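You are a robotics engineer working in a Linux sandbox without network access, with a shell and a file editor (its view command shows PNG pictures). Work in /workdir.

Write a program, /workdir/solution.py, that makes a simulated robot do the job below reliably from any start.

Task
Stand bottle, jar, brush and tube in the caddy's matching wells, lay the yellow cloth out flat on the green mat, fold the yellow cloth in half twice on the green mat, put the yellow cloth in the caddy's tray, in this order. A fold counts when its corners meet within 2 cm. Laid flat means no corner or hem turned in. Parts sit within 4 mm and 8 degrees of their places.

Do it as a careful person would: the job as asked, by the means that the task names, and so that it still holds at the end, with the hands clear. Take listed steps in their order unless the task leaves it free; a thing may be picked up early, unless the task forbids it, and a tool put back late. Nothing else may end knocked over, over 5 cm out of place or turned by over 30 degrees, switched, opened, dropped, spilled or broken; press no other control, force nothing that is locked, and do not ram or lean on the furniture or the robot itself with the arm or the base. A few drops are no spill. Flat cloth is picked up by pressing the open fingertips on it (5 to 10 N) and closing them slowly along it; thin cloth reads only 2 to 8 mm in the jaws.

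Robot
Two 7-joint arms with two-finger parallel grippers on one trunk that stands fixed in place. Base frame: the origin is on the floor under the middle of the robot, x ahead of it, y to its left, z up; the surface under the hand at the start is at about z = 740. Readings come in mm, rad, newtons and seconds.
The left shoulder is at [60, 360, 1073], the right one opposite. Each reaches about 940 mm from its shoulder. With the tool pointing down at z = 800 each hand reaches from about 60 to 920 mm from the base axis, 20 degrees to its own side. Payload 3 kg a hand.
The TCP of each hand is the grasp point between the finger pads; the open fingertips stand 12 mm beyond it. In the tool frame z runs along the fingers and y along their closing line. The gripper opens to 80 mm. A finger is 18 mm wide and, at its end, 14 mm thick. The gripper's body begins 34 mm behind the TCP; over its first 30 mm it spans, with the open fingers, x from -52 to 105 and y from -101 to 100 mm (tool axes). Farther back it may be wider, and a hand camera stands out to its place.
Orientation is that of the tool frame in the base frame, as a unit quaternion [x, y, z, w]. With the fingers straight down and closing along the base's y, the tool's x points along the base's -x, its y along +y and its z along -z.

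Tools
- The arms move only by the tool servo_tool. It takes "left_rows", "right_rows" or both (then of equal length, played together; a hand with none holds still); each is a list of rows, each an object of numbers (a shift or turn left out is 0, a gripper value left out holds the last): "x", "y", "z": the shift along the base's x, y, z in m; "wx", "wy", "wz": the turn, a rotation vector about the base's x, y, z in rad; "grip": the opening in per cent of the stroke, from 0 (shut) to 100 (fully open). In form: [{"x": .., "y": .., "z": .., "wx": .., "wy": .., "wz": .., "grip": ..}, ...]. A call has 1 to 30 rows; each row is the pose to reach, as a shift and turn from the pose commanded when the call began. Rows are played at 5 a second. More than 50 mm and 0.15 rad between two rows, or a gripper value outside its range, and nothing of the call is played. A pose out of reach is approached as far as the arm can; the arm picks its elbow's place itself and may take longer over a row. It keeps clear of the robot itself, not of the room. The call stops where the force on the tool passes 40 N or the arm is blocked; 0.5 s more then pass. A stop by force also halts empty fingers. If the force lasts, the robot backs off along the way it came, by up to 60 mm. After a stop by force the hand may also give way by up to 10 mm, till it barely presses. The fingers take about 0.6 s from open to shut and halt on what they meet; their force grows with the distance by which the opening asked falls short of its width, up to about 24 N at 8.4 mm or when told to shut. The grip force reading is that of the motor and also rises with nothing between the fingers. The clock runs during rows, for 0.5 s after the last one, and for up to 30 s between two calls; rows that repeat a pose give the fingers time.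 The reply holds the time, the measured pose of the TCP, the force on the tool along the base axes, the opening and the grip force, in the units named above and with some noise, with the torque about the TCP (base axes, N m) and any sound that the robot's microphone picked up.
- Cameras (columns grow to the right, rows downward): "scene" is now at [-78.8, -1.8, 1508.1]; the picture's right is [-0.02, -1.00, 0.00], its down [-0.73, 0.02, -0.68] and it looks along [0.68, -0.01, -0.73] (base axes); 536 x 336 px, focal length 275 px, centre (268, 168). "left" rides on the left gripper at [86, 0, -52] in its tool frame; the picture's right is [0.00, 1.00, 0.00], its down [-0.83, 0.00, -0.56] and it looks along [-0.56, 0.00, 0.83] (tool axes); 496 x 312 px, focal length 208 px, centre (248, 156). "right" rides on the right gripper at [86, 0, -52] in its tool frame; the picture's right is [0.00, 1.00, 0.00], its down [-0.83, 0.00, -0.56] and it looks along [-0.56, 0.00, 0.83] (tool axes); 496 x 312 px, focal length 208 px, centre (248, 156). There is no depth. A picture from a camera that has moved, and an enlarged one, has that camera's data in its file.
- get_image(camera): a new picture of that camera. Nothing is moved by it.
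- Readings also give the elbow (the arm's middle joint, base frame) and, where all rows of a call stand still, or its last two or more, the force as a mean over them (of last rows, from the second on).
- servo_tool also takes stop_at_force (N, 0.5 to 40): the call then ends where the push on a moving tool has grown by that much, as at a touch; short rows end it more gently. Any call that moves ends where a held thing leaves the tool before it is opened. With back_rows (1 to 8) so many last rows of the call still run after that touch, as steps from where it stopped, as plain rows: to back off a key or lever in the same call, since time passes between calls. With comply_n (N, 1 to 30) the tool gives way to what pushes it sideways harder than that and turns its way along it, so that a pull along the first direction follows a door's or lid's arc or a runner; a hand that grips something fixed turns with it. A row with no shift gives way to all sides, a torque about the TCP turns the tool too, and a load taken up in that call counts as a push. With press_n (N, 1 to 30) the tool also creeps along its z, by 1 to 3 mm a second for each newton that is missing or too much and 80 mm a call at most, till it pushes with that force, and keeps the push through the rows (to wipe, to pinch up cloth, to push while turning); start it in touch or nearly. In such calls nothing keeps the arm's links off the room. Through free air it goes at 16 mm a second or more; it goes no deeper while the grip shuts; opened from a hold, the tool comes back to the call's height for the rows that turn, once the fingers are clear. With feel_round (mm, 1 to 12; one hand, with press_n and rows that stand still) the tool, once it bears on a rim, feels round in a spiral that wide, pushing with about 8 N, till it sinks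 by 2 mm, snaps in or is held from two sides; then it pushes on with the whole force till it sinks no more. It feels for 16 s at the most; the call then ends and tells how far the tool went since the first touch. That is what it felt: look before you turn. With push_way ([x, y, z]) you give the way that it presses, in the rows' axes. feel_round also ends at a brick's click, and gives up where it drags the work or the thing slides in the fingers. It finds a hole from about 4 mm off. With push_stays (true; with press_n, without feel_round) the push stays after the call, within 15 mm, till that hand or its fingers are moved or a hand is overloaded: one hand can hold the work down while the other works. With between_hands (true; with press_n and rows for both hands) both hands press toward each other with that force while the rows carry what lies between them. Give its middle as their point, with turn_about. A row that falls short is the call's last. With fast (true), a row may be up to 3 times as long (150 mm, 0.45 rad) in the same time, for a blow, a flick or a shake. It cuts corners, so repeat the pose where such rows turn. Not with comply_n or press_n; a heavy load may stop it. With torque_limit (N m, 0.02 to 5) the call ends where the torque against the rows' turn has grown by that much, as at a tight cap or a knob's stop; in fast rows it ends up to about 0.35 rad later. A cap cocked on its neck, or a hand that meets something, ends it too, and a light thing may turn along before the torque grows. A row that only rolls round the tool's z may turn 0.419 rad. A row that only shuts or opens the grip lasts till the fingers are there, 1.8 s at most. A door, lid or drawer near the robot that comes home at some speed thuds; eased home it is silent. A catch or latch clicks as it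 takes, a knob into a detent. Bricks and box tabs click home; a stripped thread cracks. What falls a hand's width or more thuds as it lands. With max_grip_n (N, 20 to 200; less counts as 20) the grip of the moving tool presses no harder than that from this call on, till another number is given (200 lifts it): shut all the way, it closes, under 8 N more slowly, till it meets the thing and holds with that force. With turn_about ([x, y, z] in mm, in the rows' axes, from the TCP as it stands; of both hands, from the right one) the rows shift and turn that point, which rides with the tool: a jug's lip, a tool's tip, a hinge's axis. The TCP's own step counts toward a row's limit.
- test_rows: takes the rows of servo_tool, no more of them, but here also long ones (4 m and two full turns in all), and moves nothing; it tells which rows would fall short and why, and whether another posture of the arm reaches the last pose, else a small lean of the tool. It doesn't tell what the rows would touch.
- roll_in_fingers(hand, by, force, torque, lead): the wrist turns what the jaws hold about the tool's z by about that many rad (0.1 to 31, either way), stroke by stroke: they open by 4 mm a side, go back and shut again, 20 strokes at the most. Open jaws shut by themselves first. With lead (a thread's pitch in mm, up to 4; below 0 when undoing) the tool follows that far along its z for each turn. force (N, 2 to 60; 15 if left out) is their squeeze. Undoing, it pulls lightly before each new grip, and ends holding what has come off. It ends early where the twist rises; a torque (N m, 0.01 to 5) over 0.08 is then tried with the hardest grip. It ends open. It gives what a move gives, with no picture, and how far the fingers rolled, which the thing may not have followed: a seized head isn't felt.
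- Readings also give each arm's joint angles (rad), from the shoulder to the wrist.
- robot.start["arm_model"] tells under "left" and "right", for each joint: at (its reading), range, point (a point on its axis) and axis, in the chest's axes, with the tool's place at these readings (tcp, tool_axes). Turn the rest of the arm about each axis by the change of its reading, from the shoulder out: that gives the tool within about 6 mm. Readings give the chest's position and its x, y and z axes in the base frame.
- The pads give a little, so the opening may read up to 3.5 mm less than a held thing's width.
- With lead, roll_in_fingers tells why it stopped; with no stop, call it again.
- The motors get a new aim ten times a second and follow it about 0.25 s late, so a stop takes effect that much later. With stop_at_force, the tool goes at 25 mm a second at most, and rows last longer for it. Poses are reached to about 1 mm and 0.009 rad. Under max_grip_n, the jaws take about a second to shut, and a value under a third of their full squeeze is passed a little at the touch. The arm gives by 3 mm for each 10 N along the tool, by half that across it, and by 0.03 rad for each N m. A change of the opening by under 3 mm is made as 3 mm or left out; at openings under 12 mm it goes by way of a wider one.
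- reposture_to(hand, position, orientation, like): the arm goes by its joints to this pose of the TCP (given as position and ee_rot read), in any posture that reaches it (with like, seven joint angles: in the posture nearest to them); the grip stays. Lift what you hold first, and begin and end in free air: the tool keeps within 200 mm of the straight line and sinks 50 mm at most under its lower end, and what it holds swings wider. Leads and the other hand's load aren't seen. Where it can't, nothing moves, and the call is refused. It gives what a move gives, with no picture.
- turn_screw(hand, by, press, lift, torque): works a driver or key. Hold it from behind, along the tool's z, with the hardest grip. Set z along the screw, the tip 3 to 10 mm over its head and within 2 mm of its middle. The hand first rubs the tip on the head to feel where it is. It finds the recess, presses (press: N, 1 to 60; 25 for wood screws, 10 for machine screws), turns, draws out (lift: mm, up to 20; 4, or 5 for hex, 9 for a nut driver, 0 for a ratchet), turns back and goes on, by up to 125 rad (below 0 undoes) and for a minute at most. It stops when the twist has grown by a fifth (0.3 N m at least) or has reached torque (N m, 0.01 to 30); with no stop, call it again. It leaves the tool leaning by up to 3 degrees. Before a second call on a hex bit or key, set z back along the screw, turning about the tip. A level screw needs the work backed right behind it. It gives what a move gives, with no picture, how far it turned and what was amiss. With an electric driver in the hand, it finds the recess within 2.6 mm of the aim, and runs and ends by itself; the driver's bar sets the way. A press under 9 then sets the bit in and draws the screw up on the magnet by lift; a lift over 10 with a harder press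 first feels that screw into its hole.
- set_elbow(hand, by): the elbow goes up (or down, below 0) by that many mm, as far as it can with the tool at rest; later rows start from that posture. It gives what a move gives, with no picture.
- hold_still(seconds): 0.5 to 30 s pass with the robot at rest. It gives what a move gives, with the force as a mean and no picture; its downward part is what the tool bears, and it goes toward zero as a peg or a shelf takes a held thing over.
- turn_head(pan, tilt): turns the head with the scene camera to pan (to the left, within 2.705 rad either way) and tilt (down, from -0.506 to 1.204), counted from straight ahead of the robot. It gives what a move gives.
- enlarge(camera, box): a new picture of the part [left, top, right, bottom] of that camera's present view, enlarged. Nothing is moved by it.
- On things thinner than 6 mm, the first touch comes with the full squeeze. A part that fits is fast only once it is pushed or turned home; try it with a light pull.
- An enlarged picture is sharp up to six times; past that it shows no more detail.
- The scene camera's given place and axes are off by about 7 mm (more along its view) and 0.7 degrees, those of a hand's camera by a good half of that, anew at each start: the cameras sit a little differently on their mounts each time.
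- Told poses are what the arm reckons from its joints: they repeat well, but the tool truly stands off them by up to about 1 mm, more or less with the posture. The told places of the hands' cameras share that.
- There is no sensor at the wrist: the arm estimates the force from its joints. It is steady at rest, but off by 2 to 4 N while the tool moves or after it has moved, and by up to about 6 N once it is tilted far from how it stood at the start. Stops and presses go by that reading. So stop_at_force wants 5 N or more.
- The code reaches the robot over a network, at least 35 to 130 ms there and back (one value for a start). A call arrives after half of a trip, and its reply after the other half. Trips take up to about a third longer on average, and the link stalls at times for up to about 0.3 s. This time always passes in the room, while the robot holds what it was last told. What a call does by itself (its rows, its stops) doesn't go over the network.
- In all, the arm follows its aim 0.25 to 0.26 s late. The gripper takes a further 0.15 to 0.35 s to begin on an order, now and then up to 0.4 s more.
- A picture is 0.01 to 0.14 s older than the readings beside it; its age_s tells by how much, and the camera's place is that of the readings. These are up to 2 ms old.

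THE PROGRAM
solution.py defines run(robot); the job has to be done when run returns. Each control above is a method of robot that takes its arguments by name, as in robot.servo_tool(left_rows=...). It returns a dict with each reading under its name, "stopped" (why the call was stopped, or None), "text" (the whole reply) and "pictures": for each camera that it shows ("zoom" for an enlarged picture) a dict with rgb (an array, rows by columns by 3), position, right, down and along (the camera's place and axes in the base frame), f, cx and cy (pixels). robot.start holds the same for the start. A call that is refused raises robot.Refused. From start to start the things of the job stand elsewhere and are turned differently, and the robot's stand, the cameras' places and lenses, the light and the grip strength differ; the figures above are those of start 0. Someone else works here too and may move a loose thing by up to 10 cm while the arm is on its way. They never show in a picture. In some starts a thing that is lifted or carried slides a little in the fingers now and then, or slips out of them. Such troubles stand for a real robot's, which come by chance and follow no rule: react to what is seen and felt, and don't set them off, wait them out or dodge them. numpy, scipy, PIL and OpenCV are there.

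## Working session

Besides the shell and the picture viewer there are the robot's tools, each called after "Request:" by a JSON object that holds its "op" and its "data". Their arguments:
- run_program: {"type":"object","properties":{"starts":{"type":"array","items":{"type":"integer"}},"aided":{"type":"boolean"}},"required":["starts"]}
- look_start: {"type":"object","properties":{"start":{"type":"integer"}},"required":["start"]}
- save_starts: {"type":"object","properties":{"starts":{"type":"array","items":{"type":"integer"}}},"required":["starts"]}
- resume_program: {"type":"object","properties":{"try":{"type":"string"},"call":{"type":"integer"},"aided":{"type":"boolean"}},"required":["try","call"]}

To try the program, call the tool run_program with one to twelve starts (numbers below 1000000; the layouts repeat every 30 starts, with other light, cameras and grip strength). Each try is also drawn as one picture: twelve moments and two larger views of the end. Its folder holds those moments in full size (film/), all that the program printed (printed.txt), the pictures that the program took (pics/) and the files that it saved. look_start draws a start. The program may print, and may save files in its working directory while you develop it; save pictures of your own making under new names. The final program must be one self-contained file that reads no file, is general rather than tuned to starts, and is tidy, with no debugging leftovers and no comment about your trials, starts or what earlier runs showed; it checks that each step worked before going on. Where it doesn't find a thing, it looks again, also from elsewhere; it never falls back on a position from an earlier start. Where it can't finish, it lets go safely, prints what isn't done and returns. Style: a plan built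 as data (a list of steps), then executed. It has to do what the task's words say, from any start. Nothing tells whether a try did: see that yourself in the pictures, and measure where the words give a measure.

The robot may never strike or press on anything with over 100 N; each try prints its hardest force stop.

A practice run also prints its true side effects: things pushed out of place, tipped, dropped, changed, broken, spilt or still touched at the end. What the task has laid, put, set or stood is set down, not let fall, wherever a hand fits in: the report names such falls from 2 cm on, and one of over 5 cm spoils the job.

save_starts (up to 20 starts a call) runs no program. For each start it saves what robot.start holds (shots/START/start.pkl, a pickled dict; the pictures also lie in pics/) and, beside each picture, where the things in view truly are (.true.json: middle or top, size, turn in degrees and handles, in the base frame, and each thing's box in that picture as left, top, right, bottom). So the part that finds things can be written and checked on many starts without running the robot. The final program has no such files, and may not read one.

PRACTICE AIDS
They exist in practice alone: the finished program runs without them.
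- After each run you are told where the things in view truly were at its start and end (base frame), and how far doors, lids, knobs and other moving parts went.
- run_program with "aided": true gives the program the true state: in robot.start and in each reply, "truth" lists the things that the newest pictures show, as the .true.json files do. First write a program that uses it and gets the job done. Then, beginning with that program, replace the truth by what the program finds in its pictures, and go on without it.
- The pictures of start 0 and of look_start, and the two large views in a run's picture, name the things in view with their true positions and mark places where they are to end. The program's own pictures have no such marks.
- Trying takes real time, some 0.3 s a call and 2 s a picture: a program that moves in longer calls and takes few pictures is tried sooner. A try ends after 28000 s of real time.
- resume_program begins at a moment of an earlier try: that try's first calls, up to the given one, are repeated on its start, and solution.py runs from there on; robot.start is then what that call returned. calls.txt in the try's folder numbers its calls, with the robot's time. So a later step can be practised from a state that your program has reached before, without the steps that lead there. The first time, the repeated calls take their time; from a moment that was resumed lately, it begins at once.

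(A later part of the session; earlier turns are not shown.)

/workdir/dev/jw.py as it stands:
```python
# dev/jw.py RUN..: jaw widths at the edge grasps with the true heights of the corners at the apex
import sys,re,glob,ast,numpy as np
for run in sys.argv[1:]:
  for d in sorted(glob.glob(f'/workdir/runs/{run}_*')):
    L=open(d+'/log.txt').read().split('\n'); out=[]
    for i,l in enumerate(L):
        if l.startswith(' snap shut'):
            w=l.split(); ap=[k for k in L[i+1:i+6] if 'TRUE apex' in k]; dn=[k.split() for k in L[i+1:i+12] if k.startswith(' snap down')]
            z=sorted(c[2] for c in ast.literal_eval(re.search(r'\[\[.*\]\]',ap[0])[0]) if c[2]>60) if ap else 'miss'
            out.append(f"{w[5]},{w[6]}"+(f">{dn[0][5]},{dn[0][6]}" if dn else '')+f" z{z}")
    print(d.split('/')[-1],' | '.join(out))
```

View /workdir/tmp/s.png

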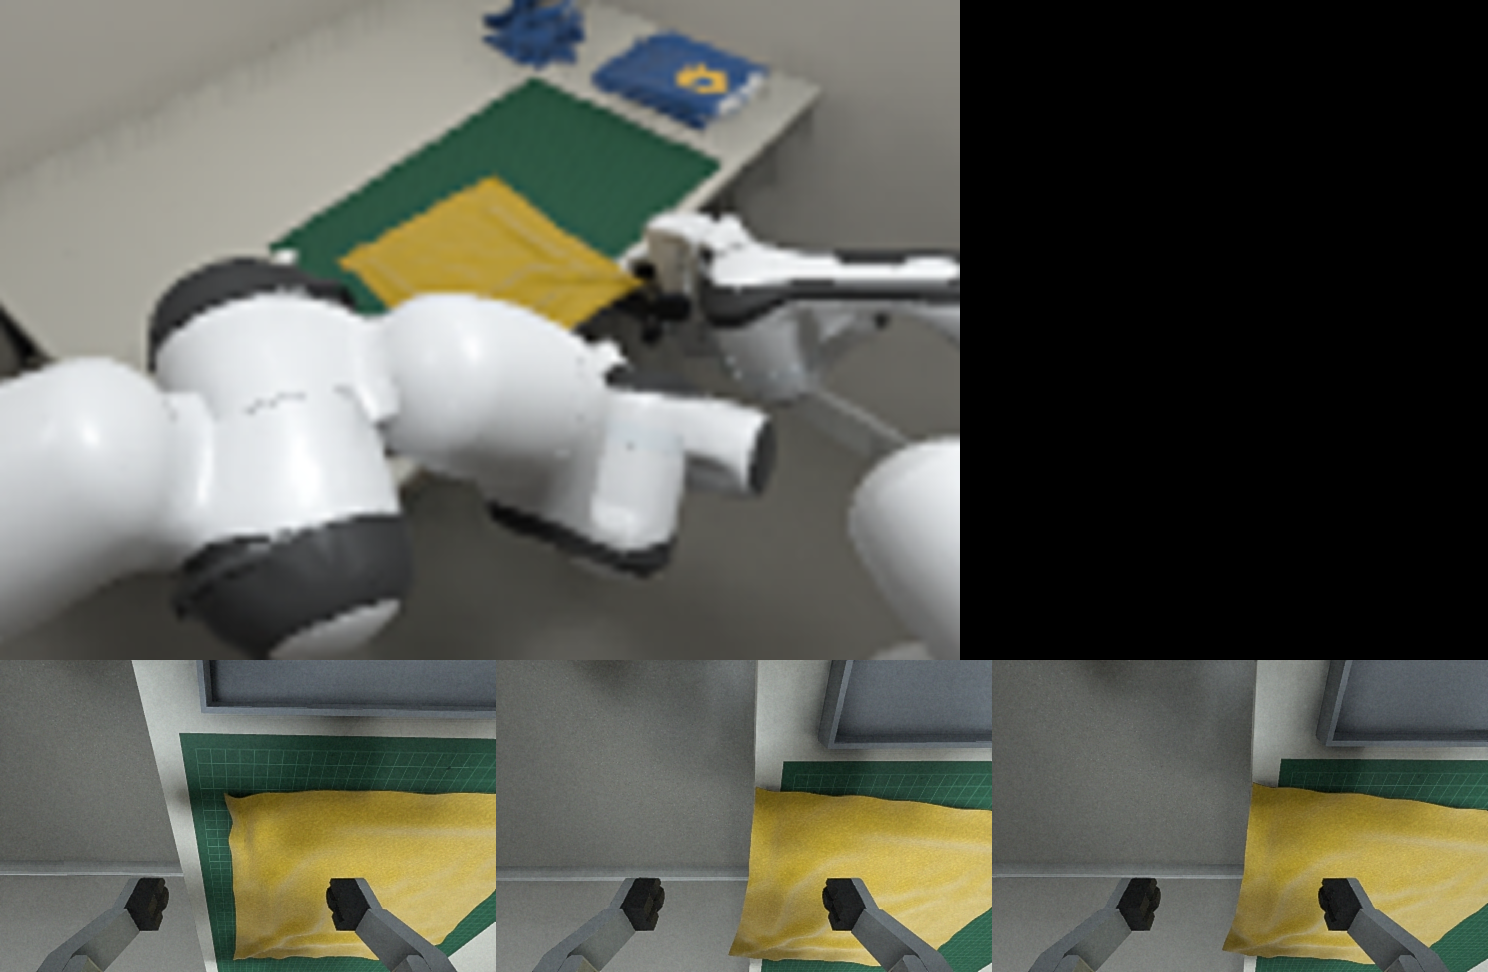

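Request:
{"op": "run_program", "data": {"starts": [112,113,114,115,116,117,118,119,120,121,122,123], "aided": true}}

```text
start 112: the program ran to its end; ended at 1007 s after 611 calls; force stops 0; side effects: none; picture: runs/063_start112/film.png
truly, at the start (base frame, mm): alcohol bottle middle [477.0, 152.0, 788.0], turned -45.0 degrees; flux jar middle [481.0, 7.0, 765.0], turned -45.0 degrees; dusting brush middle [407.0, 74.0, 783.0], turned -45.0 degrees; swab tube middle [548.0, 81.0, 778.0], turned -45.0 degrees; yellow cloth middle [819.0, -204.0, 758.0], its own corners [[892.0, -138.0, 741.0], [866.0, -225.0, 741.0], [788.0, -258.0, 744.0], [729.0, -131.0, 741.0]], 21% lying open; green mat top [827.0, -191.0, 740.0], turned -45.0 degrees; caddy's tray top [481.0, 78.0, 744.0], turned -45.0 degrees; cleaning caddy middle [506.0, 103.0, 751.0], turned -45.0 degrees
truly, at the end (base frame, mm): alcohol bottle middle [523.0, 240.0, 788.0], turned -44.0 degrees; flux jar middle [568.0, 195.0, 765.0], turned -45.0 degrees; dusting brush middle [611.0, 153.0, 783.0], turned -45.0 degrees; swab tube middle [647.0, 117.0, 778.0], turned -45.0 degrees; yellow cloth middle [686.0, -93.0, 750.0], its own corners [[758.0, 54.0, 741.0], [569.0, -138.0, 745.0], [786.0, -238.0, 749.0], [697.0, 23.0, 741.0]], 48% lying open; green mat top [827.0, -191.0, 740.0], turned -45.0 degrees; caddy's tray top [480.0, 78.0, 744.0], turned -45.0 degrees; cleaning caddy middle [505.0, 103.0, 751.0], turned -45.0 degrees
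   21 s  find the mat, the caddy and the items: done
   57 s  stand the bottle in its well: done
   95 s  stand the jar in its well: done
  141 s  stand the brush in its well: done
  173 s  stand the tube in its well: done
  182 s  find the cloth: done
  278 s  lay the cloth out flat on the mat: the sides of the cloth measure 110, 246, 309, 309 mm
  372 s  lay the cloth out flat on the mat: the sides of the cloth measure 113, 275, 316, 318 mm
  411 s  lay the cloth out flat on the mat: the sides of the cloth measure 266, 283, 290, 304 mm
  461 s  lay the cloth out flat on the mat: the cloth lies in pleats
  502 s  lay the cloth out flat on the mat: done
  549 s  fold the cloth in half: done
  570 s  turn the strip: done
  617 s  fold the cloth in half again: done
  632 s  turn the packet: done
  708 s  put the cloth in the tray: done
  728 s  leave all items in their wells: done
  735 s  find the cloth: done
  799 s  lay the cloth out flat on the mat: a tip of the cloth lies out of reach
  810 s  lay the cloth out flat on the mat: the sides of the cloth measure 77, 196, 259, 341 mm
  914 s  lay the cloth out flat on the mat: the sides of the cloth measure 165, 276, 279, 314 mm
 1004 s  lay the cloth out flat on the mat: the sides of the cloth measure 166, 257, 271, 292 mm
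Not done: lay the cloth out flat on the mat

start 113: the program ran to its end; ended at 1071 s after 658 calls; force stops 0; side effects: none; picture: runs/063_start113/film.png
truly, at the start (base frame, mm): alcohol bottle middle [477.0, 152.0, 788.0], turned -45.0 degrees; flux jar middle [481.0, 7.0, 765.0], turned -45.0 degrees; dusting brush middle [407.0, 74.0, 783.0], turned -45.0 degrees; swab tube middle [548.0, 81.0, 778.0], turned -45.0 degrees; yellow cloth middle [819.0, -204.0, 758.0], its own corners [[892.0, -138.0, 741.0], [866.0, -225.0, 741.0], [788.0, -258.0, 744.0], [729.0, -131.0, 741.0]], 21% lying open; green mat top [827.0, -191.0, 740.0], turned -45.0 degrees; caddy's tray top [481.0, 78.0, 744.0], turned -45.0 degrees; cleaning caddy middle [506.0, 103.0, 751.0], turned -45.0 degrees
truly, at the end (base frame, mm): alcohol bottle middle [523.0, 240.0, 788.0], turned -45.0 degrees; flux jar middle [569.0, 194.0, 765.0], turned -45.0 degrees; dusting brush middle [612.0, 152.0, 783.0], turned -45.0 degrees; swab tube middle [647.0, 116.0, 778.0], turned -45.0 degrees; yellow cloth middle [726.0, -115.0, 742.0], its own corners [[518.0, -117.0, 741.0], [730.0, -317.0, 742.0], [930.0, -111.0, 751.0], [723.0, 88.0, 741.0]], 98% lying open; green mat top [827.0, -191.0, 740.0], turned -45.0 degrees; caddy's tray top [481.0, 78.0, 744.0], turned -45.0 degrees; cleaning caddy middle [505.0, 103.0, 751.0], turned -45.0 degrees
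   20 s  find the mat, the caddy and the items: done
   57 s  stand the bottle in its well: done
   95 s  stand the jar in its well: done
  138 s  stand the brush in its well: done
  171 s  stand the tube in its well: done
  180 s  find the cloth: done
  276 s  lay the cloth out flat on the mat: the sides of the cloth measure 169, 170, 172, 318 mm
  372 s  lay the cloth out flat on the mat: the sides of the cloth measure 165, 273, 300, 336 mm
  423 s  lay the cloth out flat on the mat: a hem of the cloth is out of line
  449 s  lay the cloth out flat on the mat: a corner of the cloth is turned in
  491 s  lay the cloth out flat on the mat: a corner of the cloth is turned in
  496 s  lay the cloth out flat on the mat: a corner of the cloth is turned in
  549 s  lay the cloth out flat on the mat: done
  596 s  fold the cloth in half: done
  617 s  turn the strip: done
  666 s  fold the cloth in half again: done
  680 s  turn the packet: done
  756 s  put the cloth in the tray: done
  776 s  leave all items in their wells: done
  783 s  find the cloth: done
  903 s  lay the cloth out flat on the mat: the sides of the cloth measure 176, 247, 311, 319 mm
  956 s  lay the cloth out flat on the mat: a hem of the cloth is out of line
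  962 s  lay the cloth out flat on the mat: a hem of the cloth is out of line
 1068 s  lay the cloth out flat on the mat: a corner of the cloth is turned in
Not done: lay the cloth out flat on the mat

start 114: the program ran to its end; ended at 1071 s after 601 calls; force stops 0; side effects: none; picture: runs/063_start114/film.png
truly, at the start (base frame, mm): alcohol bottle middle [407.0, 223.0, 788.0], turned -45.0 degrees; flux jar middle [410.0, 78.0, 765.0], turned -45.0 degrees; dusting brush middle [336.0, 145.0, 783.0], turned -45.0 degrees; swab tube middle [477.0, 152.0, 778.0], turned -45.0 degrees; yellow cloth middle [749.0, -133.0, 758.0], its own corners [[822.0, -68.0, 741.0], [795.0, -154.0, 741.0], [717.0, -187.0, 744.0], [659.0, -60.0, 741.0]], 21% lying open; green mat top [757.0, -120.0, 740.0], turned -45.0 degrees; caddy's tray top [410.0, 148.0, 744.0], turned -45.0 degrees; cleaning caddy middle [435.0, 173.0, 751.0], turned -45.0 degrees
truly, at the end (base frame, mm): alcohol bottle middle [454.0, 310.0, 788.0], turned -45.0 degrees; flux jar middle [499.0, 265.0, 765.0], turned -46.0 degrees; dusting brush middle [543.0, 222.0, 783.0], turned -45.0 degrees; swab tube middle [577.0, 187.0, 778.0], turned -45.0 degrees; yellow cloth middle [613.0, -65.0, 747.0], its own corners [[469.0, -69.0, 741.0], [668.0, 63.0, 741.0], [496.0, -61.0, 744.0], [682.0, -255.0, 753.0]], 47% lying open; green mat top [757.0, -120.0, 740.0], turned -45.0 degrees; caddy's tray top [410.0, 148.0, 744.0], turned -45.0 degrees; cleaning caddy middle [435.0, 173.0, 751.0], turned -45.0 degrees
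   20 s  find the mat, the caddy and the items: done
   60 s  stand the bottle in its well: done
  107 s  stand the jar in its well: done
  146 s  stand the brush in its well: done
  189 s  stand the tube in its well: done
  198 s  find the cloth: done
  300 s  lay the cloth out flat on the mat: the sides of the cloth measure 86, 192, 285, 399 mm
  397 s  lay the cloth out flat on the mat: the sides of the cloth measure 130, 233, 242, 278 mm
  510 s  lay the cloth out flat on the mat: the sides of the cloth measure 168, 281, 312, 314 mm
  635 s  lay the cloth out flat on the mat: the sides of the cloth measure 241, 251, 303, 311 mm
  730 s  lay the cloth out flat on the mat: the cloth has no four straight edges
  770 s  lay the cloth out flat on the mat: the cloth has no four straight edges
  845 s  lay the cloth out flat on the mat: a tip of the cloth lies out of reach
  868 s  lay the cloth out flat on the mat: the sides of the cloth measure 130, 140, 164, 241 mm
  969 s  lay the cloth out flat on the mat: the sides of the cloth measure 185, 191, 231, 335 mm
 1068 s  lay the cloth out flat on the mat: the cloth has no four straight edges
Not done: lay the cloth out flat on the mat

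start 115: the program ran to its end; ended at 1006 s after 563 calls; force stops 0; side effects: none; picture: runs/063_start115/film.png
truly, at the start (base frame, mm): alcohol bottle middle [477.0, 152.0, 788.0], turned -45.0 degrees; flux jar middle [481.0, 7.0, 765.0], turned -45.0 degrees; dusting brush middle [407.0, 74.0, 783.0], turned -45.0 degrees; swab tube middle [548.0, 81.0, 778.0], turned -45.0 degrees; yellow cloth middle [819.0, -204.0, 758.0], its own corners [[892.0, -138.0, 741.0], [866.0, -225.0, 741.0], [788.0, -258.0, 744.0], [729.0, -131.0, 741.0]], 21% lying open; green mat top [827.0, -191.0, 740.0], turned -45.0 degrees; caddy's tray top [481.0, 78.0, 744.0], turned -45.0 degrees; cleaning caddy middle [506.0, 103.0, 751.0], turned -45.0 degrees
truly, at the end (base frame, mm): alcohol bottle middle [524.0, 240.0, 788.0], turned -45.0 degrees; flux jar middle [570.0, 194.0, 765.0], turned -45.0 degrees; dusting brush middle [613.0, 152.0, 783.0], turned -45.0 degrees; swab tube middle [647.0, 115.0, 778.0], turned -45.0 degrees; yellow cloth middle [768.0, -162.0, 743.0], its own corners [[786.0, 36.0, 742.0], [564.0, -145.0, 746.0], [754.0, -357.0, 747.0], [935.0, -202.0, 741.0]], 89% lying open; green mat top [827.0, -191.0, 740.0], turned -45.0 degrees; caddy's tray top [481.0, 78.0, 744.0], turned -45.0 degrees; cleaning caddy middle [505.0, 102.0, 751.0], turned -45.0 degrees
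   20 s  find the mat, the caddy and the items: done
   57 s  stand the bottle in its well: done
   97 s  stand the jar in its well: done
  141 s  stand the brush in its well: done
  176 s  stand the tube in its well: done
  185 s  find the cloth: done
  286 s  lay the cloth out flat on the mat: the sides of the cloth measure 154, 268, 299, 310 mm
  327 s  lay the cloth out flat on the mat: a hem of the cloth is out of line
  354 s  lay the cloth out flat on the mat: the sides of the cloth measure 274, 284, 289, 291 mm
  455 s  lay the cloth out flat on the mat: the sides of the cloth measure 275, 278, 279, 291 mm
  508 s  lay the cloth out flat on the mat: the sides of the cloth measure 276, 283, 290, 291 mm
  562 s  lay the cloth out flat on the mat: the sides of the cloth measure 274, 283, 290, 291 mm
  604 s  lay the cloth out flat on the mat: the cloth does not lie wholly on the mat
  604 s  lay the cloth out flat on the mat: the cloth lies out of reach
  610 s  lay the cloth out flat on the mat: the cloth does not lie wholly on the mat
  708 s  lay the cloth out flat on the mat: the sides of the cloth measure 198, 220, 245, 280 mm
  753 s  lay the cloth out flat on the mat: the cloth lies in pleats
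  771 s  lay the cloth out flat on the mat: the cloth lies in pleats
  828 s  lay the cloth out flat on the mat: a corner of the cloth is turned in
  865 s  lay the cloth out flat on the mat: the cloth lies in pleats
  910 s  lay the cloth out flat on the mat: the cloth lies in pleats
  915 s  lay the cloth out flat on the mat: the cloth lies in pleats
  962 s  lay the cloth out flat on the mat: the sides of the cloth measure 246, 286, 289, 298 mm
 1002 s  lay the cloth out flat on the mat: the sides of the cloth measure 243, 275, 285, 305 mm
Not done: lay the cloth out flat on the mat

start 116: the program ran to its end; ended at 1014 s after 624 calls; force stops 0; side effects: none; picture: runs/063_start116/film.png
truly, at the start (base frame, mm): alcohol bottle middle [477.0, 152.0, 788.0], turned -45.0 degrees; flux jar middle [481.0, 7.0, 765.0], turned -45.0 degrees; dusting brush middle [407.0, 74.0, 783.0], turned -45.0 degrees; swab tube middle [548.0, 81.0, 778.0], turned -45.0 degrees; yellow cloth middle [819.0, -204.0, 758.0], its own corners [[892.0, -138.0, 741.0], [866.0, -225.0, 741.0], [788.0, -258.0, 744.0], [729.0, -131.0, 741.0]], 21% lying open; green mat top [827.0, -191.0, 740.0], turned -45.0 degrees; caddy's tray top [481.0, 78.0, 744.0], turned -45.0 degrees; cleaning caddy middle [506.0, 103.0, 751.0], turned -45.0 degrees
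truly, at the end (base frame, mm): alcohol bottle middle [525.0, 240.0, 788.0], turned -45.0 degrees; flux jar middle [571.0, 195.0, 765.0], turned -44.0 degrees; dusting brush middle [613.0, 152.0, 783.0], turned -46.0 degrees; swab tube middle [647.0, 118.0, 778.0], turned -45.0 degrees; yellow cloth middle [705.0, -124.0, 747.0], its own corners [[750.0, -314.0, 741.0], [537.0, -133.0, 741.0], [726.0, 68.0, 746.0], [774.0, -158.0, 744.0]], 62% lying open; green mat top [827.0, -191.0, 740.0], turned -45.0 degrees; caddy's tray top [481.0, 78.0, 744.0], turned -45.0 degrees; cleaning caddy middle [506.0, 103.0, 751.0], turned -45.0 degrees
   21 s  find the mat, the caddy and the items: done
   57 s  stand the bottle in its well: done
   94 s  stand the jar in its well: done
  129 s  stand the brush in its well: done
  162 s  stand the tube in its well: done
  170 s  find the cloth: done
  266 s  lay the cloth out flat on the mat: the sides of the cloth measure 162, 272, 298, 305 mm
  305 s  lay the cloth out flat on the mat: the sides of the cloth measure 273, 283, 286, 288 mm
  370 s  lay the cloth out flat on the mat: the sides of the cloth measure 275, 284, 286, 289 mm
  370 s  lay the cloth out flat on the mat: the cloth lies out of reach
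  375 s  lay the cloth out flat on the mat: the sides of the cloth measure 275, 284, 286, 289 mm
  467 s  lay the cloth out flat on the mat: the cloth has no four straight edges
  566 s  lay the cloth out flat on the mat: the sides of the cloth measure 162, 290, 303, 317 mm
  616 s  lay the cloth out flat on the mat: the cloth lies in pleats
  675 s  lay the cloth out flat on the mat: a corner of the cloth is turned in
  716 s  lay the cloth out flat on the mat: done
  762 s  fold the cloth in half: done
  783 s  turn the strip: done
  831 s  fold the cloth in half again: done
  845 s  turn the packet: done
  895 s  put the cloth in the tray: a layer of the hem lies short of the others
  904 s  turn the packet: the cloth does not lie wholly on the mat
  906 s  fold the cloth in half again: the cloth does not lie wholly on the mat
  907 s  turn the strip: the sides of the cloth measure 146, 146, 152, 156 mm
  909 s  fold the cloth in half: the sides of the cloth measure 146, 146, 152, 156 mm
  910 s  lay the cloth out flat on the mat: the sides of the cloth measure 146, 146, 152, 157 mm
 1010 s  lay the cloth out flat on the mat: the cloth has no four straight edges
Not done: lay the cloth out flat on the mat

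start 117: the program ran to its end; ended at 1033 s after 603 calls; force stops 0; side effects: none; picture: runs/063_start117/film.png
truly, at the start (base frame, mm): alcohol bottle middle [477.0, 223.0, 788.0], turned -45.0 degrees; flux jar middle [481.0, 78.0, 765.0], turned -45.0 degrees; dusting brush middle [407.0, 145.0, 783.0], turned -45.0 degrees; swab tube middle [548.0, 152.0, 778.0], turned -45.0 degrees; yellow cloth middle [819.0, -133.0, 758.0], its own corners [[892.0, -68.0, 741.0], [866.0, -154.0, 741.0], [788.0, -187.0, 744.0], [729.0, -60.0, 741.0]], 21% lying open; green mat top [827.0, -120.0, 740.0], turned -45.0 degrees; caddy's tray top [481.0, 148.0, 744.0], turned -45.0 degrees; cleaning caddy middle [506.0, 173.0, 751.0], turned -45.0 degrees
truly, at the end (base frame, mm): alcohol bottle middle [523.0, 311.0, 788.0], turned -50.0 degrees; flux jar middle [568.0, 265.0, 765.0], turned -44.0 degrees; dusting brush middle [612.0, 223.0, 783.0], turned -45.0 degrees; swab tube middle [647.0, 188.0, 778.0], turned -45.0 degrees; yellow cloth middle [737.0, -50.0, 743.0], its own corners [[928.0, -57.0, 758.0], [735.0, 144.0, 754.0], [537.0, -43.0, 744.0], [743.0, -233.0, 741.0]], 90% lying open; green mat top [827.0, -120.0, 740.0], turned -45.0 degrees; caddy's tray top [481.0, 149.0, 744.0], turned -45.0 degrees; cleaning caddy middle [505.0, 174.0, 751.0], turned -45.0 degrees
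   20 s  find the mat, the caddy and the items: done
   58 s  stand the bottle in its well: done
  109 s  stand the jar in its well: done
  145 s  stand the brush in its well: done
  185 s  stand the tube in its well: done
  192 s  find the cloth: done
  286 s  lay the cloth out flat on the mat: the sides of the cloth measure 106, 191, 289, 301 mm
  380 s  lay the cloth out flat on the mat: the sides of the cloth measure 128, 138, 301, 314 mm
  481 s  lay the cloth out flat on the mat: the sides of the cloth measure 182, 291, 302, 319 mm
  521 s  lay the cloth out flat on the mat: a hem of the cloth is out of line
  544 s  lay the cloth out flat on the mat: a hem of the cloth is out of line
  659 s  lay the cloth out flat on the mat: the sides of the cloth measure 222, 255, 294, 308 mm
  711 s  lay the cloth out flat on the mat: the cloth does not lie wholly on the mat
  753 s  lay the cloth out flat on the mat: the sides of the cloth measure 270, 288, 300, 300 mm
  792 s  lay the cloth out flat on the mat: the sides of the cloth measure 262, 287, 296, 297 mm
  796 s  lay the cloth out flat on the mat: the cloth lies out of reach
  802 s  lay the cloth out flat on the mat: the sides of the cloth measure 262, 288, 296, 297 mm
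  841 s  lay the cloth out flat on the mat: a corner of the cloth is turned in
  878 s  lay the cloth out flat on the mat: the sides of the cloth measure 269, 271, 290, 306 mm
  990 s  lay the cloth out flat on the mat: the sides of the cloth measure 177, 212, 280, 298 mm
 1030 s  lay the cloth out flat on the mat: the sides of the cloth measure 259, 289, 293, 298 mm
Not done: lay the cloth out flat on the mat

start 118: the program ran to its end; ended at 1005 s after 608 calls; force stops 0; side effects: none; picture: runs/063_start118/film.png
truly, at the start (base frame, mm): alcohol bottle middle [477.0, 152.0, 788.0], turned -45.0 degrees; flux jar middle [481.0, 7.0, 765.0], turned -45.0 degrees; dusting brush middle [407.0, 74.0, 783.0], turned -45.0 degrees; swab tube middle [548.0, 81.0, 778.0], turned -45.0 degrees; yellow cloth middle [819.0, -204.0, 758.0], its own corners [[892.0, -138.0, 741.0], [866.0, -225.0, 741.0], [788.0, -258.0, 744.0], [729.0, -131.0, 741.0]], 21% lying open; green mat top [827.0, -191.0, 740.0], turned -45.0 degrees; caddy's tray top [481.0, 78.0, 744.0], turned -45.0 degrees; cleaning caddy middle [506.0, 103.0, 751.0], turned -45.0 degrees
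truly, at the end (base frame, mm): alcohol bottle middle [524.0, 241.0, 788.0], turned -45.0 degrees; flux jar middle [570.0, 193.0, 765.0], turned -45.0 degrees; dusting brush middle [612.0, 152.0, 783.0], turned -45.0 degrees; swab tube middle [648.0, 116.0, 778.0], turned -44.0 degrees; yellow cloth middle [725.0, -114.0, 742.0], its own corners [[734.0, 91.0, 742.0], [530.0, -103.0, 748.0], [717.0, -320.0, 744.0], [926.0, -122.0, 741.0]], 93% lying open; green mat top [827.0, -191.0, 740.0], turned -45.0 degrees; caddy's tray top [481.0, 78.0, 744.0], turned -45.0 degrees; cleaning caddy middle [506.0, 103.0, 751.0], turned -45.0 degrees
   20 s  find the mat, the caddy and the items: done
   57 s  stand the bottle in its well: done
   93 s  stand the jar in its well: done
  129 s  stand the brush in its well: done
  163 s  stand the tube in its well: done
  172 s  find the cloth: done
  264 s  lay the cloth out flat on the mat: the cloth has no four straight edges
  302 s  lay the cloth out flat on the mat: the sides of the cloth measure 257, 267, 274, 294 mm
  380 s  lay the cloth out flat on the mat: the cloth lies in pleats
  380 s  lay the cloth out flat on the mat: the cloth lies out of reach
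  384 s  lay the cloth out flat on the mat: the cloth lies in pleats
  423 s  lay the cloth out flat on the mat: done
  470 s  fold the cloth in half: done
  492 s  turn the strip: done
  539 s  fold the cloth in half again: done
  553 s  turn the packet: done
  631 s  put the cloth in the tray: done
  651 s  leave all items in their wells: done
  659 s  find the cloth: done
  748 s  lay the cloth out flat on the mat: the cloth has no four straight edges
  800 s  lay the cloth out flat on the mat: the sides of the cloth measure 230, 276, 280, 288 mm
  868 s  lay the cloth out flat on the mat: the sides of the cloth measure 273, 283, 285, 288 mm
  923 s  lay the cloth out flat on the mat: a hem of the cloth is out of line
 1002 s  lay the cloth out flat on the mat: the cloth lies in pleats
Not done: lay the cloth out flat on the mat

start 119: the program ran to its end; ended at 1008 s after 593 calls; force stops 0; side effects: none; picture: runs/063_start119/film.png
truly, at the start (base frame, mm): alcohol bottle middle [442.0, 187.0, 788.0], turned -45.0 degrees; flux jar middle [445.0, 42.0, 765.0], turned -45.0 degrees; dusting brush middle [371.0, 110.0, 783.0], turned -45.0 degrees; swab tube middle [513.0, 117.0, 778.0], turned -45.0 degrees; yellow cloth middle [784.0, -168.0, 758.0], its own corners [[857.0, -103.0, 741.0], [831.0, -190.0, 741.0], [752.0, -223.0, 744.0], [694.0, -95.0, 741.0]], 21% lying open; green mat top [792.0, -156.0, 740.0], turned -45.0 degrees; caddy's tray top [445.0, 113.0, 744.0], turned -45.0 degrees; cleaning caddy middle [470.0, 138.0, 751.0], turned -45.0 degrees
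truly, at the end (base frame, mm): alcohol bottle middle [487.0, 275.0, 788.0], turned -46.0 degrees; flux jar middle [533.0, 229.0, 765.0], turned -45.0 degrees; dusting brush middle [577.0, 188.0, 783.0], turned -45.0 degrees; swab tube middle [611.0, 152.0, 778.0], turned -45.0 degrees; yellow cloth middle [658.0, -44.0, 756.0], its own corners [[681.0, 0.0, 741.0], [587.0, -94.0, 746.0], [667.0, -1.0, 743.0], [700.0, -49.0, 741.0]], 24% lying open; green mat top [792.0, -156.0, 740.0], turned -45.0 degrees; caddy's tray top [445.0, 113.0, 744.0], turned -45.0 degrees; cleaning caddy middle [470.0, 138.0, 751.0], turned -45.0 degrees
   23 s  find the mat, the caddy and the items: done
   69 s  stand the bottle in its well: done
  110 s  stand the jar in its well: done
  147 s  stand the brush in its well: done
  184 s  stand the tube in its well: done
  194 s  find the cloth: done
  293 s  lay the cloth out flat on the mat: the cloth has no four straight edges
  337 s  lay the cloth out flat on the mat: the sides of the cloth measure 263, 279, 279, 293 mm
  379 s  lay the cloth out flat on the mat: the sides of the cloth measure 273, 283, 291, 294 mm
  423 s  lay the cloth out flat on the mat: a corner of the cloth is turned in
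  462 s  lay the cloth out flat on the mat: done
  510 s  fold the cloth in half: done
  534 s  turn the strip: done
  584 s  fold the cloth in half again: done
  599 s  turn the packet: done
  650 s  put the cloth in the tray: a layer of the hem lies short of the others
  661 s  turn the packet: the cloth does not lie wholly on the mat
  663 s  fold the cloth in half again: the cloth does not lie wholly on the mat
  664 s  turn the strip: the sides of the cloth measure 142, 147, 148, 149 mm
  666 s  fold the cloth in half: the sides of the cloth measure 143, 147, 148, 149 mm
  668 s  lay the cloth out flat on the mat: the sides of the cloth measure 142, 147, 147, 149 mm
  723 s  lay the cloth out flat on the mat: a tip of the cloth lies out of reach
  736 s  lay the cloth out flat on the mat: the sides of the cloth measure 70, 164, 271, 299 mm
  792 s  lay the cloth out flat on the mat: a tip of the cloth lies out of reach
  805 s  lay the cloth out flat on the mat: the sides of the cloth measure 117, 158, 239, 299 mm
  908 s  lay the cloth out flat on the mat: a tip of the cloth lies out of reach
  923 s  lay the cloth out flat on the mat: the sides of the cloth measure 160, 195, 212, 358 mm
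  979 s  lay the cloth out flat on the mat: an arm fell short of its aim
 1006 s  lay the cloth out flat on the mat: the sides of the cloth measure 126, 144, 159, 207 mm
Not done: lay the cloth out flat on the mat

start 120: the program ran to its end; ended at 1081 s after 643 calls; force stops 0; side effects: none; picture: runs/063_start120/film.png
truly, at the start (base frame, mm): alcohol bottle middle [477.0, 152.0, 788.0], turned -45.0 degrees; flux jar middle [481.0, 7.0, 765.0], turned -45.0 degrees; dusting brush middle [407.0, 74.0, 783.0], turned -45.0 degrees; swab tube middle [548.0, 81.0, 778.0], turned -45.0 degrees; yellow cloth middle [819.0, -204.0, 758.0], its own corners [[892.0, -138.0, 741.0], [866.0, -225.0, 741.0], [788.0, -258.0, 744.0], [729.0, -131.0, 741.0]], 21% lying open; green mat top [827.0, -191.0, 740.0], turned -45.0 degrees; caddy's tray top [481.0, 78.0, 744.0], turned -45.0 degrees; cleaning caddy middle [506.0, 103.0, 751.0], turned -45.0 degrees
truly, at the end (base frame, mm): alcohol bottle middle [523.0, 240.0, 788.0], turned -51.0 degrees; flux jar middle [569.0, 194.0, 765.0], turned -44.0 degrees; dusting brush middle [612.0, 152.0, 783.0], turned -45.0 degrees; swab tube middle [647.0, 115.0, 778.0], turned -45.0 degrees; yellow cloth middle [677.0, -116.0, 747.0], its own corners [[544.0, -129.0, 744.0], [731.0, -299.0, 760.0], [544.0, -110.0, 741.0], [771.0, 48.0, 746.0]], 46% lying open; green mat top [827.0, -191.0, 740.0], turned -45.0 degrees; caddy's tray top [481.0, 78.0, 744.0], turned -45.0 degrees; cleaning caddy middle [505.0, 103.0, 751.0], turned -45.0 degrees
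   20 s  find the mat, the caddy and the items: done
   57 s  stand the bottle in its well: done
   94 s  stand the jar in its well: done
  132 s  stand the brush in its well: done
  168 s  stand the tube in its well: done
  180 s  find the cloth: done
  276 s  lay the cloth out flat on the mat: the cloth has no four straight edges
  368 s  lay the cloth out flat on the mat: the sides of the cloth measure 224, 266, 271, 303 mm
  477 s  lay the cloth out flat on the mat: the sides of the cloth measure 110, 293, 334, 344 mm
  530 s  lay the cloth out flat on the mat: a corner of the cloth is turned in
  552 s  lay the cloth out flat on the mat: a corner of the cloth is turned in
  596 s  lay the cloth out flat on the mat: a corner of the cloth is turned in
  622 s  lay the cloth out flat on the mat: done
  670 s  fold the cloth in half: done
  693 s  turn the strip: done
  742 s  fold the cloth in half again: done
  757 s  turn the packet: done
  836 s  put the cloth in the tray: done
  856 s  leave all items in their wells: done
  863 s  find the cloth: done
  970 s  lay the cloth out flat on the mat: the sides of the cloth measure 194, 202, 258, 269 mm
 1078 s  lay the cloth out flat on the mat: the cloth has no four straight edges
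Not done: lay the cloth out flat on the mat

start 121: the program ran to its end; ended at 1128 s after 653 calls; force stops 0; side effects: none; picture: runs/063_start121/film.png
truly, at the start (base frame, mm): alcohol bottle middle [477.0, 223.0, 788.0], turned -45.0 degrees; flux jar middle [481.0, 78.0, 765.0], turned -45.0 degrees; dusting brush middle [407.0, 145.0, 783.0], turned -45.0 degrees; swab tube middle [548.0, 152.0, 778.0], turned -45.0 degrees; yellow cloth middle [819.0, -133.0, 758.0], its own corners [[892.0, -68.0, 741.0], [866.0, -154.0, 741.0], [788.0, -187.0, 744.0], [729.0, -60.0, 741.0]], 21% lying open; green mat top [827.0, -120.0, 740.0], turned -45.0 degrees; caddy's tray top [481.0, 148.0, 744.0], turned -45.0 degrees; cleaning caddy middle [506.0, 173.0, 751.0], turned -45.0 degrees
truly, at the end (base frame, mm): alcohol bottle middle [524.0, 311.0, 788.0], turned -45.0 degrees; flux jar middle [569.0, 264.0, 765.0], turned -45.0 degrees; dusting brush middle [613.0, 223.0, 783.0], turned -45.0 degrees; swab tube middle [647.0, 187.0, 778.0], turned -45.0 degrees; yellow cloth middle [724.0, -42.0, 742.0], its own corners [[713.0, 166.0, 741.0], [530.0, -52.0, 757.0], [736.0, -245.0, 744.0], [926.0, -33.0, 742.0]], 97% lying open; green mat top [827.0, -120.0, 740.0], turned -45.0 degrees; caddy's tray top [481.0, 149.0, 744.0], turned -45.0 degrees; cleaning caddy middle [505.0, 174.0, 751.0], turned -45.0 degrees
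   23 s  find the mat, the caddy and the items: done
   62 s  stand the bottle in its well: done
  110 s  stand the jar in its well: done
  147 s  stand the brush in its well: done
  187 s  stand the tube in its well: done
  195 s  find the cloth: done
  252 s  lay the cloth out flat on the mat: a tip of the cloth lies out of reach
  267 s  lay the cloth out flat on the mat: the sides of the cloth measure 176, 258, 296, 298 mm
  327 s  lay the cloth out flat on the mat: done
  374 s  fold the cloth in half: done
  396 s  turn the strip: done
  443 s  fold the cloth in half again: done
  458 s  turn the packet: done
  535 s  put the cloth in the tray: done
  556 s  leave all items in their wells: done
  565 s  find the cloth: done
  674 s  lay the cloth out flat on the mat: the sides of the cloth measure 98, 251, 279, 307 mm
  772 s  lay the cloth out flat on the mat: the cloth has no four straight edges
  811 s  lay the cloth out flat on the mat: a corner of the cloth is turned in
  835 s  lay the cloth out flat on the mat: a corner of the cloth is turned in
  893 s  lay the cloth out flat on the mat: a corner of the cloth is turned in
  917 s  lay the cloth out flat on the mat: a corner of the cloth is turned in
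  961 s  lay the cloth out flat on the mat: the sides of the cloth measure 258, 279, 288, 300 mm
  999 s  lay the cloth out flat on the mat: the sides of the cloth measure 269, 290, 290, 296 mm
 1125 s  lay the cloth out flat on the mat: a corner of the cloth is turned in
Not done: lay the cloth out flat on the mat

start 122: the program ran to its end; ended at 1014 s after 575 calls; force stops 0; side effects: none; picture: runs/063_start122/film.png
truly, at the start (base frame, mm): alcohol bottle middle [477.0, 152.0, 788.0], turned -45.0 degrees; flux jar middle [481.0, 7.0, 765.0], turned -45.0 degrees; dusting brush middle [407.0, 74.0, 783.0], turned -45.0 degrees; swab tube middle [548.0, 81.0, 778.0], turned -45.0 degrees; yellow cloth middle [819.0, -204.0, 758.0], its own corners [[892.0, -138.0, 741.0], [866.0, -225.0, 741.0], [788.0, -258.0, 744.0], [729.0, -131.0, 741.0]], 21% lying open; green mat top [827.0, -191.0, 740.0], turned -45.0 degrees; caddy's tray top [481.0, 78.0, 744.0], turned -45.0 degrees; cleaning caddy middle [506.0, 103.0, 751.0], turned -45.0 degrees
truly, at the end (base frame, mm): alcohol bottle middle [523.0, 240.0, 788.0], turned -45.0 degrees; flux jar middle [569.0, 194.0, 765.0], turned -45.0 degrees; dusting brush middle [612.0, 152.0, 783.0], turned -45.0 degrees; swab tube middle [649.0, 116.0, 778.0], turned -45.0 degrees; yellow cloth middle [735.0, -33.0, 746.0], its own corners [[802.0, 73.0, 741.0], [642.0, 51.0, 765.0], [627.0, -194.0, 741.0], [796.0, -113.0, 741.0]], 63% lying open; green mat top [827.0, -191.0, 740.0], turned -45.0 degrees; caddy's tray top [481.0, 78.0, 744.0], turned -45.0 degrees; cleaning caddy middle [505.0, 103.0, 751.0], turned -45.0 degrees
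   20 s  find the mat, the caddy and the items: done
   57 s  stand the bottle in its well: done
   96 s  stand the jar in its well: done
  139 s  stand the brush in its well: done
  172 s  stand the tube in its well: done
  181 s  find the cloth: done
  278 s  lay the cloth out flat on the mat: the sides of the cloth measure 185, 258, 277, 280 mm
  379 s  lay the cloth out flat on the mat: the sides of the cloth measure 173, 253, 276, 336 mm
  422 s  lay the cloth out flat on the mat: an arm fell short of its aim
  446 s  lay the cloth out flat on the mat: the sides of the cloth measure 139, 156, 239, 338 mm
  542 s  lay the cloth out flat on the mat: the cloth has no four straight edges
  650 s  lay the cloth out flat on the mat: the cloth has no four straight edges
  762 s  lay the cloth out flat on the mat: the sides of the cloth measure 107, 185, 336, 345 mm
  857 s  lay the cloth out flat on the mat: the sides of the cloth measure 69, 256, 268, 298 mm
  862 s  lay the cloth out flat on the mat: an arm fell short of its aim
  869 s  lay the cloth out flat on the mat: the sides of the cloth measure 78, 250, 271, 295 mm
  925 s  lay the cloth out flat on the mat: a tip of the cloth lies out of reach
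  938 s  lay the cloth out flat on the mat: the sides of the cloth measure 234, 244, 278, 317 mm
  996 s  lay the cloth out flat on the mat: a tip of the cloth lies out of reach
 1011 s  lay the cloth out flat on the mat: the sides of the cloth measure 212, 221, 248, 283 mm
Not done: lay the cloth out flat on the mat

start 123: the program ran to its end; ended at 1056 s after 583 calls; force stops 0; side effects: none; picture: runs/063_start123/film.png
truly, at the start (base frame, mm): alcohol bottle middle [442.0, 187.0, 788.0], turned -45.0 degrees; flux jar middle [445.0, 42.0, 765.0], turned -45.0 degrees; dusting brush middle [371.0, 110.0, 783.0], turned -45.0 degrees; swab tube middle [513.0, 117.0, 778.0], turned -45.0 degrees; yellow cloth middle [784.0, -168.0, 758.0], its own corners [[857.0, -103.0, 741.0], [831.0, -190.0, 741.0], [752.0, -223.0, 744.0], [694.0, -95.0, 741.0]], 21% lying open; green mat top [792.0, -156.0, 740.0], turned -45.0 degrees; caddy's tray top [445.0, 113.0, 744.0], turned -45.0 degrees; cleaning caddy middle [470.0, 138.0, 751.0], turned -45.0 degrees
truly, at the end (base frame, mm): alcohol bottle middle [489.0, 275.0, 788.0], turned -45.0 degrees; flux jar middle [535.0, 230.0, 765.0], turned -45.0 degrees; dusting brush middle [578.0, 187.0, 783.0], turned -45.0 degrees; swab tube middle [612.0, 152.0, 778.0], turned -45.0 degrees; yellow cloth middle [669.0, -95.0, 745.0], its own corners [[668.0, -292.0, 764.0], [766.0, -82.0, 741.0], [679.0, 107.0, 748.0], [486.0, -100.0, 754.0]], 78% lying open; green mat top [792.0, -156.0, 740.0], turned -45.0 degrees; caddy's tray top [445.0, 113.0, 744.0], turned -45.0 degrees; cleaning caddy middle [470.0, 138.0, 751.0], turned -45.0 degrees
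   21 s  find the mat, the caddy and the items: done
   60 s  stand the bottle in its well: done
   82 s  stand the jar in its well: stopped in row 5 (left hand): the held thing left the tool; the commanded pose is now the measured one
  138 s  stand the jar in its well: done
  182 s  stand the brush in its well: done
  224 s  stand the tube in its well: done
  231 s  find the cloth: done
  329 s  lay the cloth out flat on the mat: the sides of the cloth measure 78, 283, 327, 393 mm
  370 s  lay the cloth out flat on the mat: the sides of the cloth measure 238, 273, 282, 293 mm
  440 s  lay the cloth out flat on the mat: the sides of the cloth measure 206, 248, 287, 296 mm
  479 s  lay the cloth out flat on the mat: the sides of the cloth measure 224, 279, 282, 294 mm
  575 s  lay the cloth out flat on the mat: the sides of the cloth measure 221, 283, 287, 300 mm
  575 s  lay the cloth out flat on the mat: the cloth lies out of reach
  580 s  lay the cloth out flat on the mat: the sides of the cloth measure 221, 283, 287, 300 mm
  625 s  lay the cloth out flat on the mat: the sides of the cloth measure 239, 277, 287, 293 mm
  731 s  lay the cloth out flat on the mat: the sides of the cloth measure 249, 268, 282, 290 mm
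  775 s  lay the cloth out flat on the mat: the sides of the cloth measure 263, 278, 286, 295 mm
  827 s  lay the cloth out flat on the mat: the sides of the cloth measure 256, 266, 300, 301 mm
  929 s  lay the cloth out flat on the mat: the cloth has no four straight edges
 1053 s  lay the cloth out flat on the mat: the sides of the cloth measure 199, 283, 293, 301 mm
Not done: lay the cloth out flat on the mat
```

```bash
cd /workdir; python dev/tl.py 063; python dev/pa.py 063; python dev/jw.py 063
```

```text
112 items 173 
    FLAT 502 (2 spreads) F1 e9 F2 e14 TRAY 708 e15 r[3.2,1.8,2.5,4.5]
113 items 171 
    FLAT 549 (2 spreads) F1 e8 F2 e10 TRAY 756 e20 r[1.9,7.6,5.1,4.2]
114 items 189
115 items 176
116 items 162 
    FLAT 716 (3 spreads) F1 e14 F2 e12 X[894.9 put c in the t : a layer of the hem lies short of the others ['put_away', 'take_at_edge', 'grip'] e12]
117 items 185
118 items 163 
    FLAT 423 (1 spreads) F1 e6 F2 e9 TRAY 631 e11 r[3.6,4.2,3.9,5.8]
119 items 184 
    FLAT 462 (1 spreads) F1 e9 F2 e12 X[650.3 put c in the t : a layer of the hem lies short of the others ['put_away', 'take_at_edge', 'grip'] e12]
120 items 168 
    FLAT 622 (3 spreads) F1 e8 F2 e10 TRAY 836 e11 r[1.6,3.7,2.9,2.5]
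121 items 187 
    FLAT 327 (1 spreads) F1 e10 F2 e7 TRAY 535 e10 r[2.3,1.7,4.5,4.8]
122 items 172
123 X[81.5 stand the jar in its w : stopped in row 5 (left hand): the held thing left the tool; the comman ['stand', '_stow', '_car e] items 224
063_112 v:  -2  -1  -3 | shut  -5  -7 -10 | down z   5   7  11 | end  -1  -2  -3   u:  -1   4  -5 |  -2   0  -9   z:   1   3  11 |   1   3  12
063_113 v:   0   3   3 | shut -16 -13 -18 | down z  20  16  23 | end -10  -1  -7   u:   0  -1  -1 |  16  14  10   z:   5   8  10 |   7   8  10
063_118 v:  -4  -1  -4 | shut  -4  -2  -6 | down z   4   2   8 | end   3   5   4   u:  -1   4  -1 |  -1   2  -3   z:   1   6   9 |   2   7  10
063_120 v:   2  -5  -3 | shut  -1  -8  -8 | down z  -1   8   9 | end   6   2   1   u:   2  -1  -5 |   3   0  -5   z:   4   6  10 |   6   8  10
063_121 v:   2  -3   0 | shut   1  -4  -3 | down z   0   5   6 | end   4   5   6   u:  -4  -4  -4 |  -1  -2  -4   z:   2   4   6 |   4   6   7
before
[[-1. -1. -4.]
 [ 0. -1. -3.]
 [ 2.  6. 10.]]
after
[[-1.  0. -4.]
 [ 3.  2.  1.]
 [ 4.  7. 10.]]
sd
[[6.7 5.7 6.4]
 [5.7 2.9 4.7]
 [2.3 1.9 1.6]]
063_start112 1.8,2.1>1.8,1.8 z[163, 165] | 2.7,3.0>2.7,2.7 z[163, 169] | 6.0,4.2>5.7,4.2 z[201, 206, 208, 211]
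063_start113 1.9,2.0>1.9,2.0 z[157, 162] | 2.6,2.4>2.6,2.4 z[166, 166] | 6.0,4.7>5.5,4.1 z[192, 207, 212, 213]
063_start114 
063_start115 
063_start116 1.9,1.9>1.9,1.9 z[163, 166] | 2.1,2.3>2.1,2.3 z[166, 168] | 4.6,3.1 zmiss
063_start117 
063_start118 2.1,1.8>1.8,1.8 z[159, 163] | 2.3,2.5>2.3,2.5 z[167, 167] | 5.5,4.4>5.3,4.4 z[205, 207, 209, 212]
063_start119 1.9,1.6>1.9,1.6 z[155, 160] | 2.2,2.6>2.2,2.6 z[158, 164] | 3.8,3.2 zmiss
063_start120 1.8,1.8>1.8,1.8 z[157, 165] | 2.4,2.8>2.2,2.8 z[157, 159] | 4.4,4.2>4.2,4.2 z[199, 200, 208, 209]
063_start121 1.9,2.2>1.9,1.9 z[143, 160] | 2.6,3.6>2.6,2.9 z[161, 161] | 5.0,3.8>4.8,3.8 z[204, 204, 208, 209]
063_start122 
063_start123 
```

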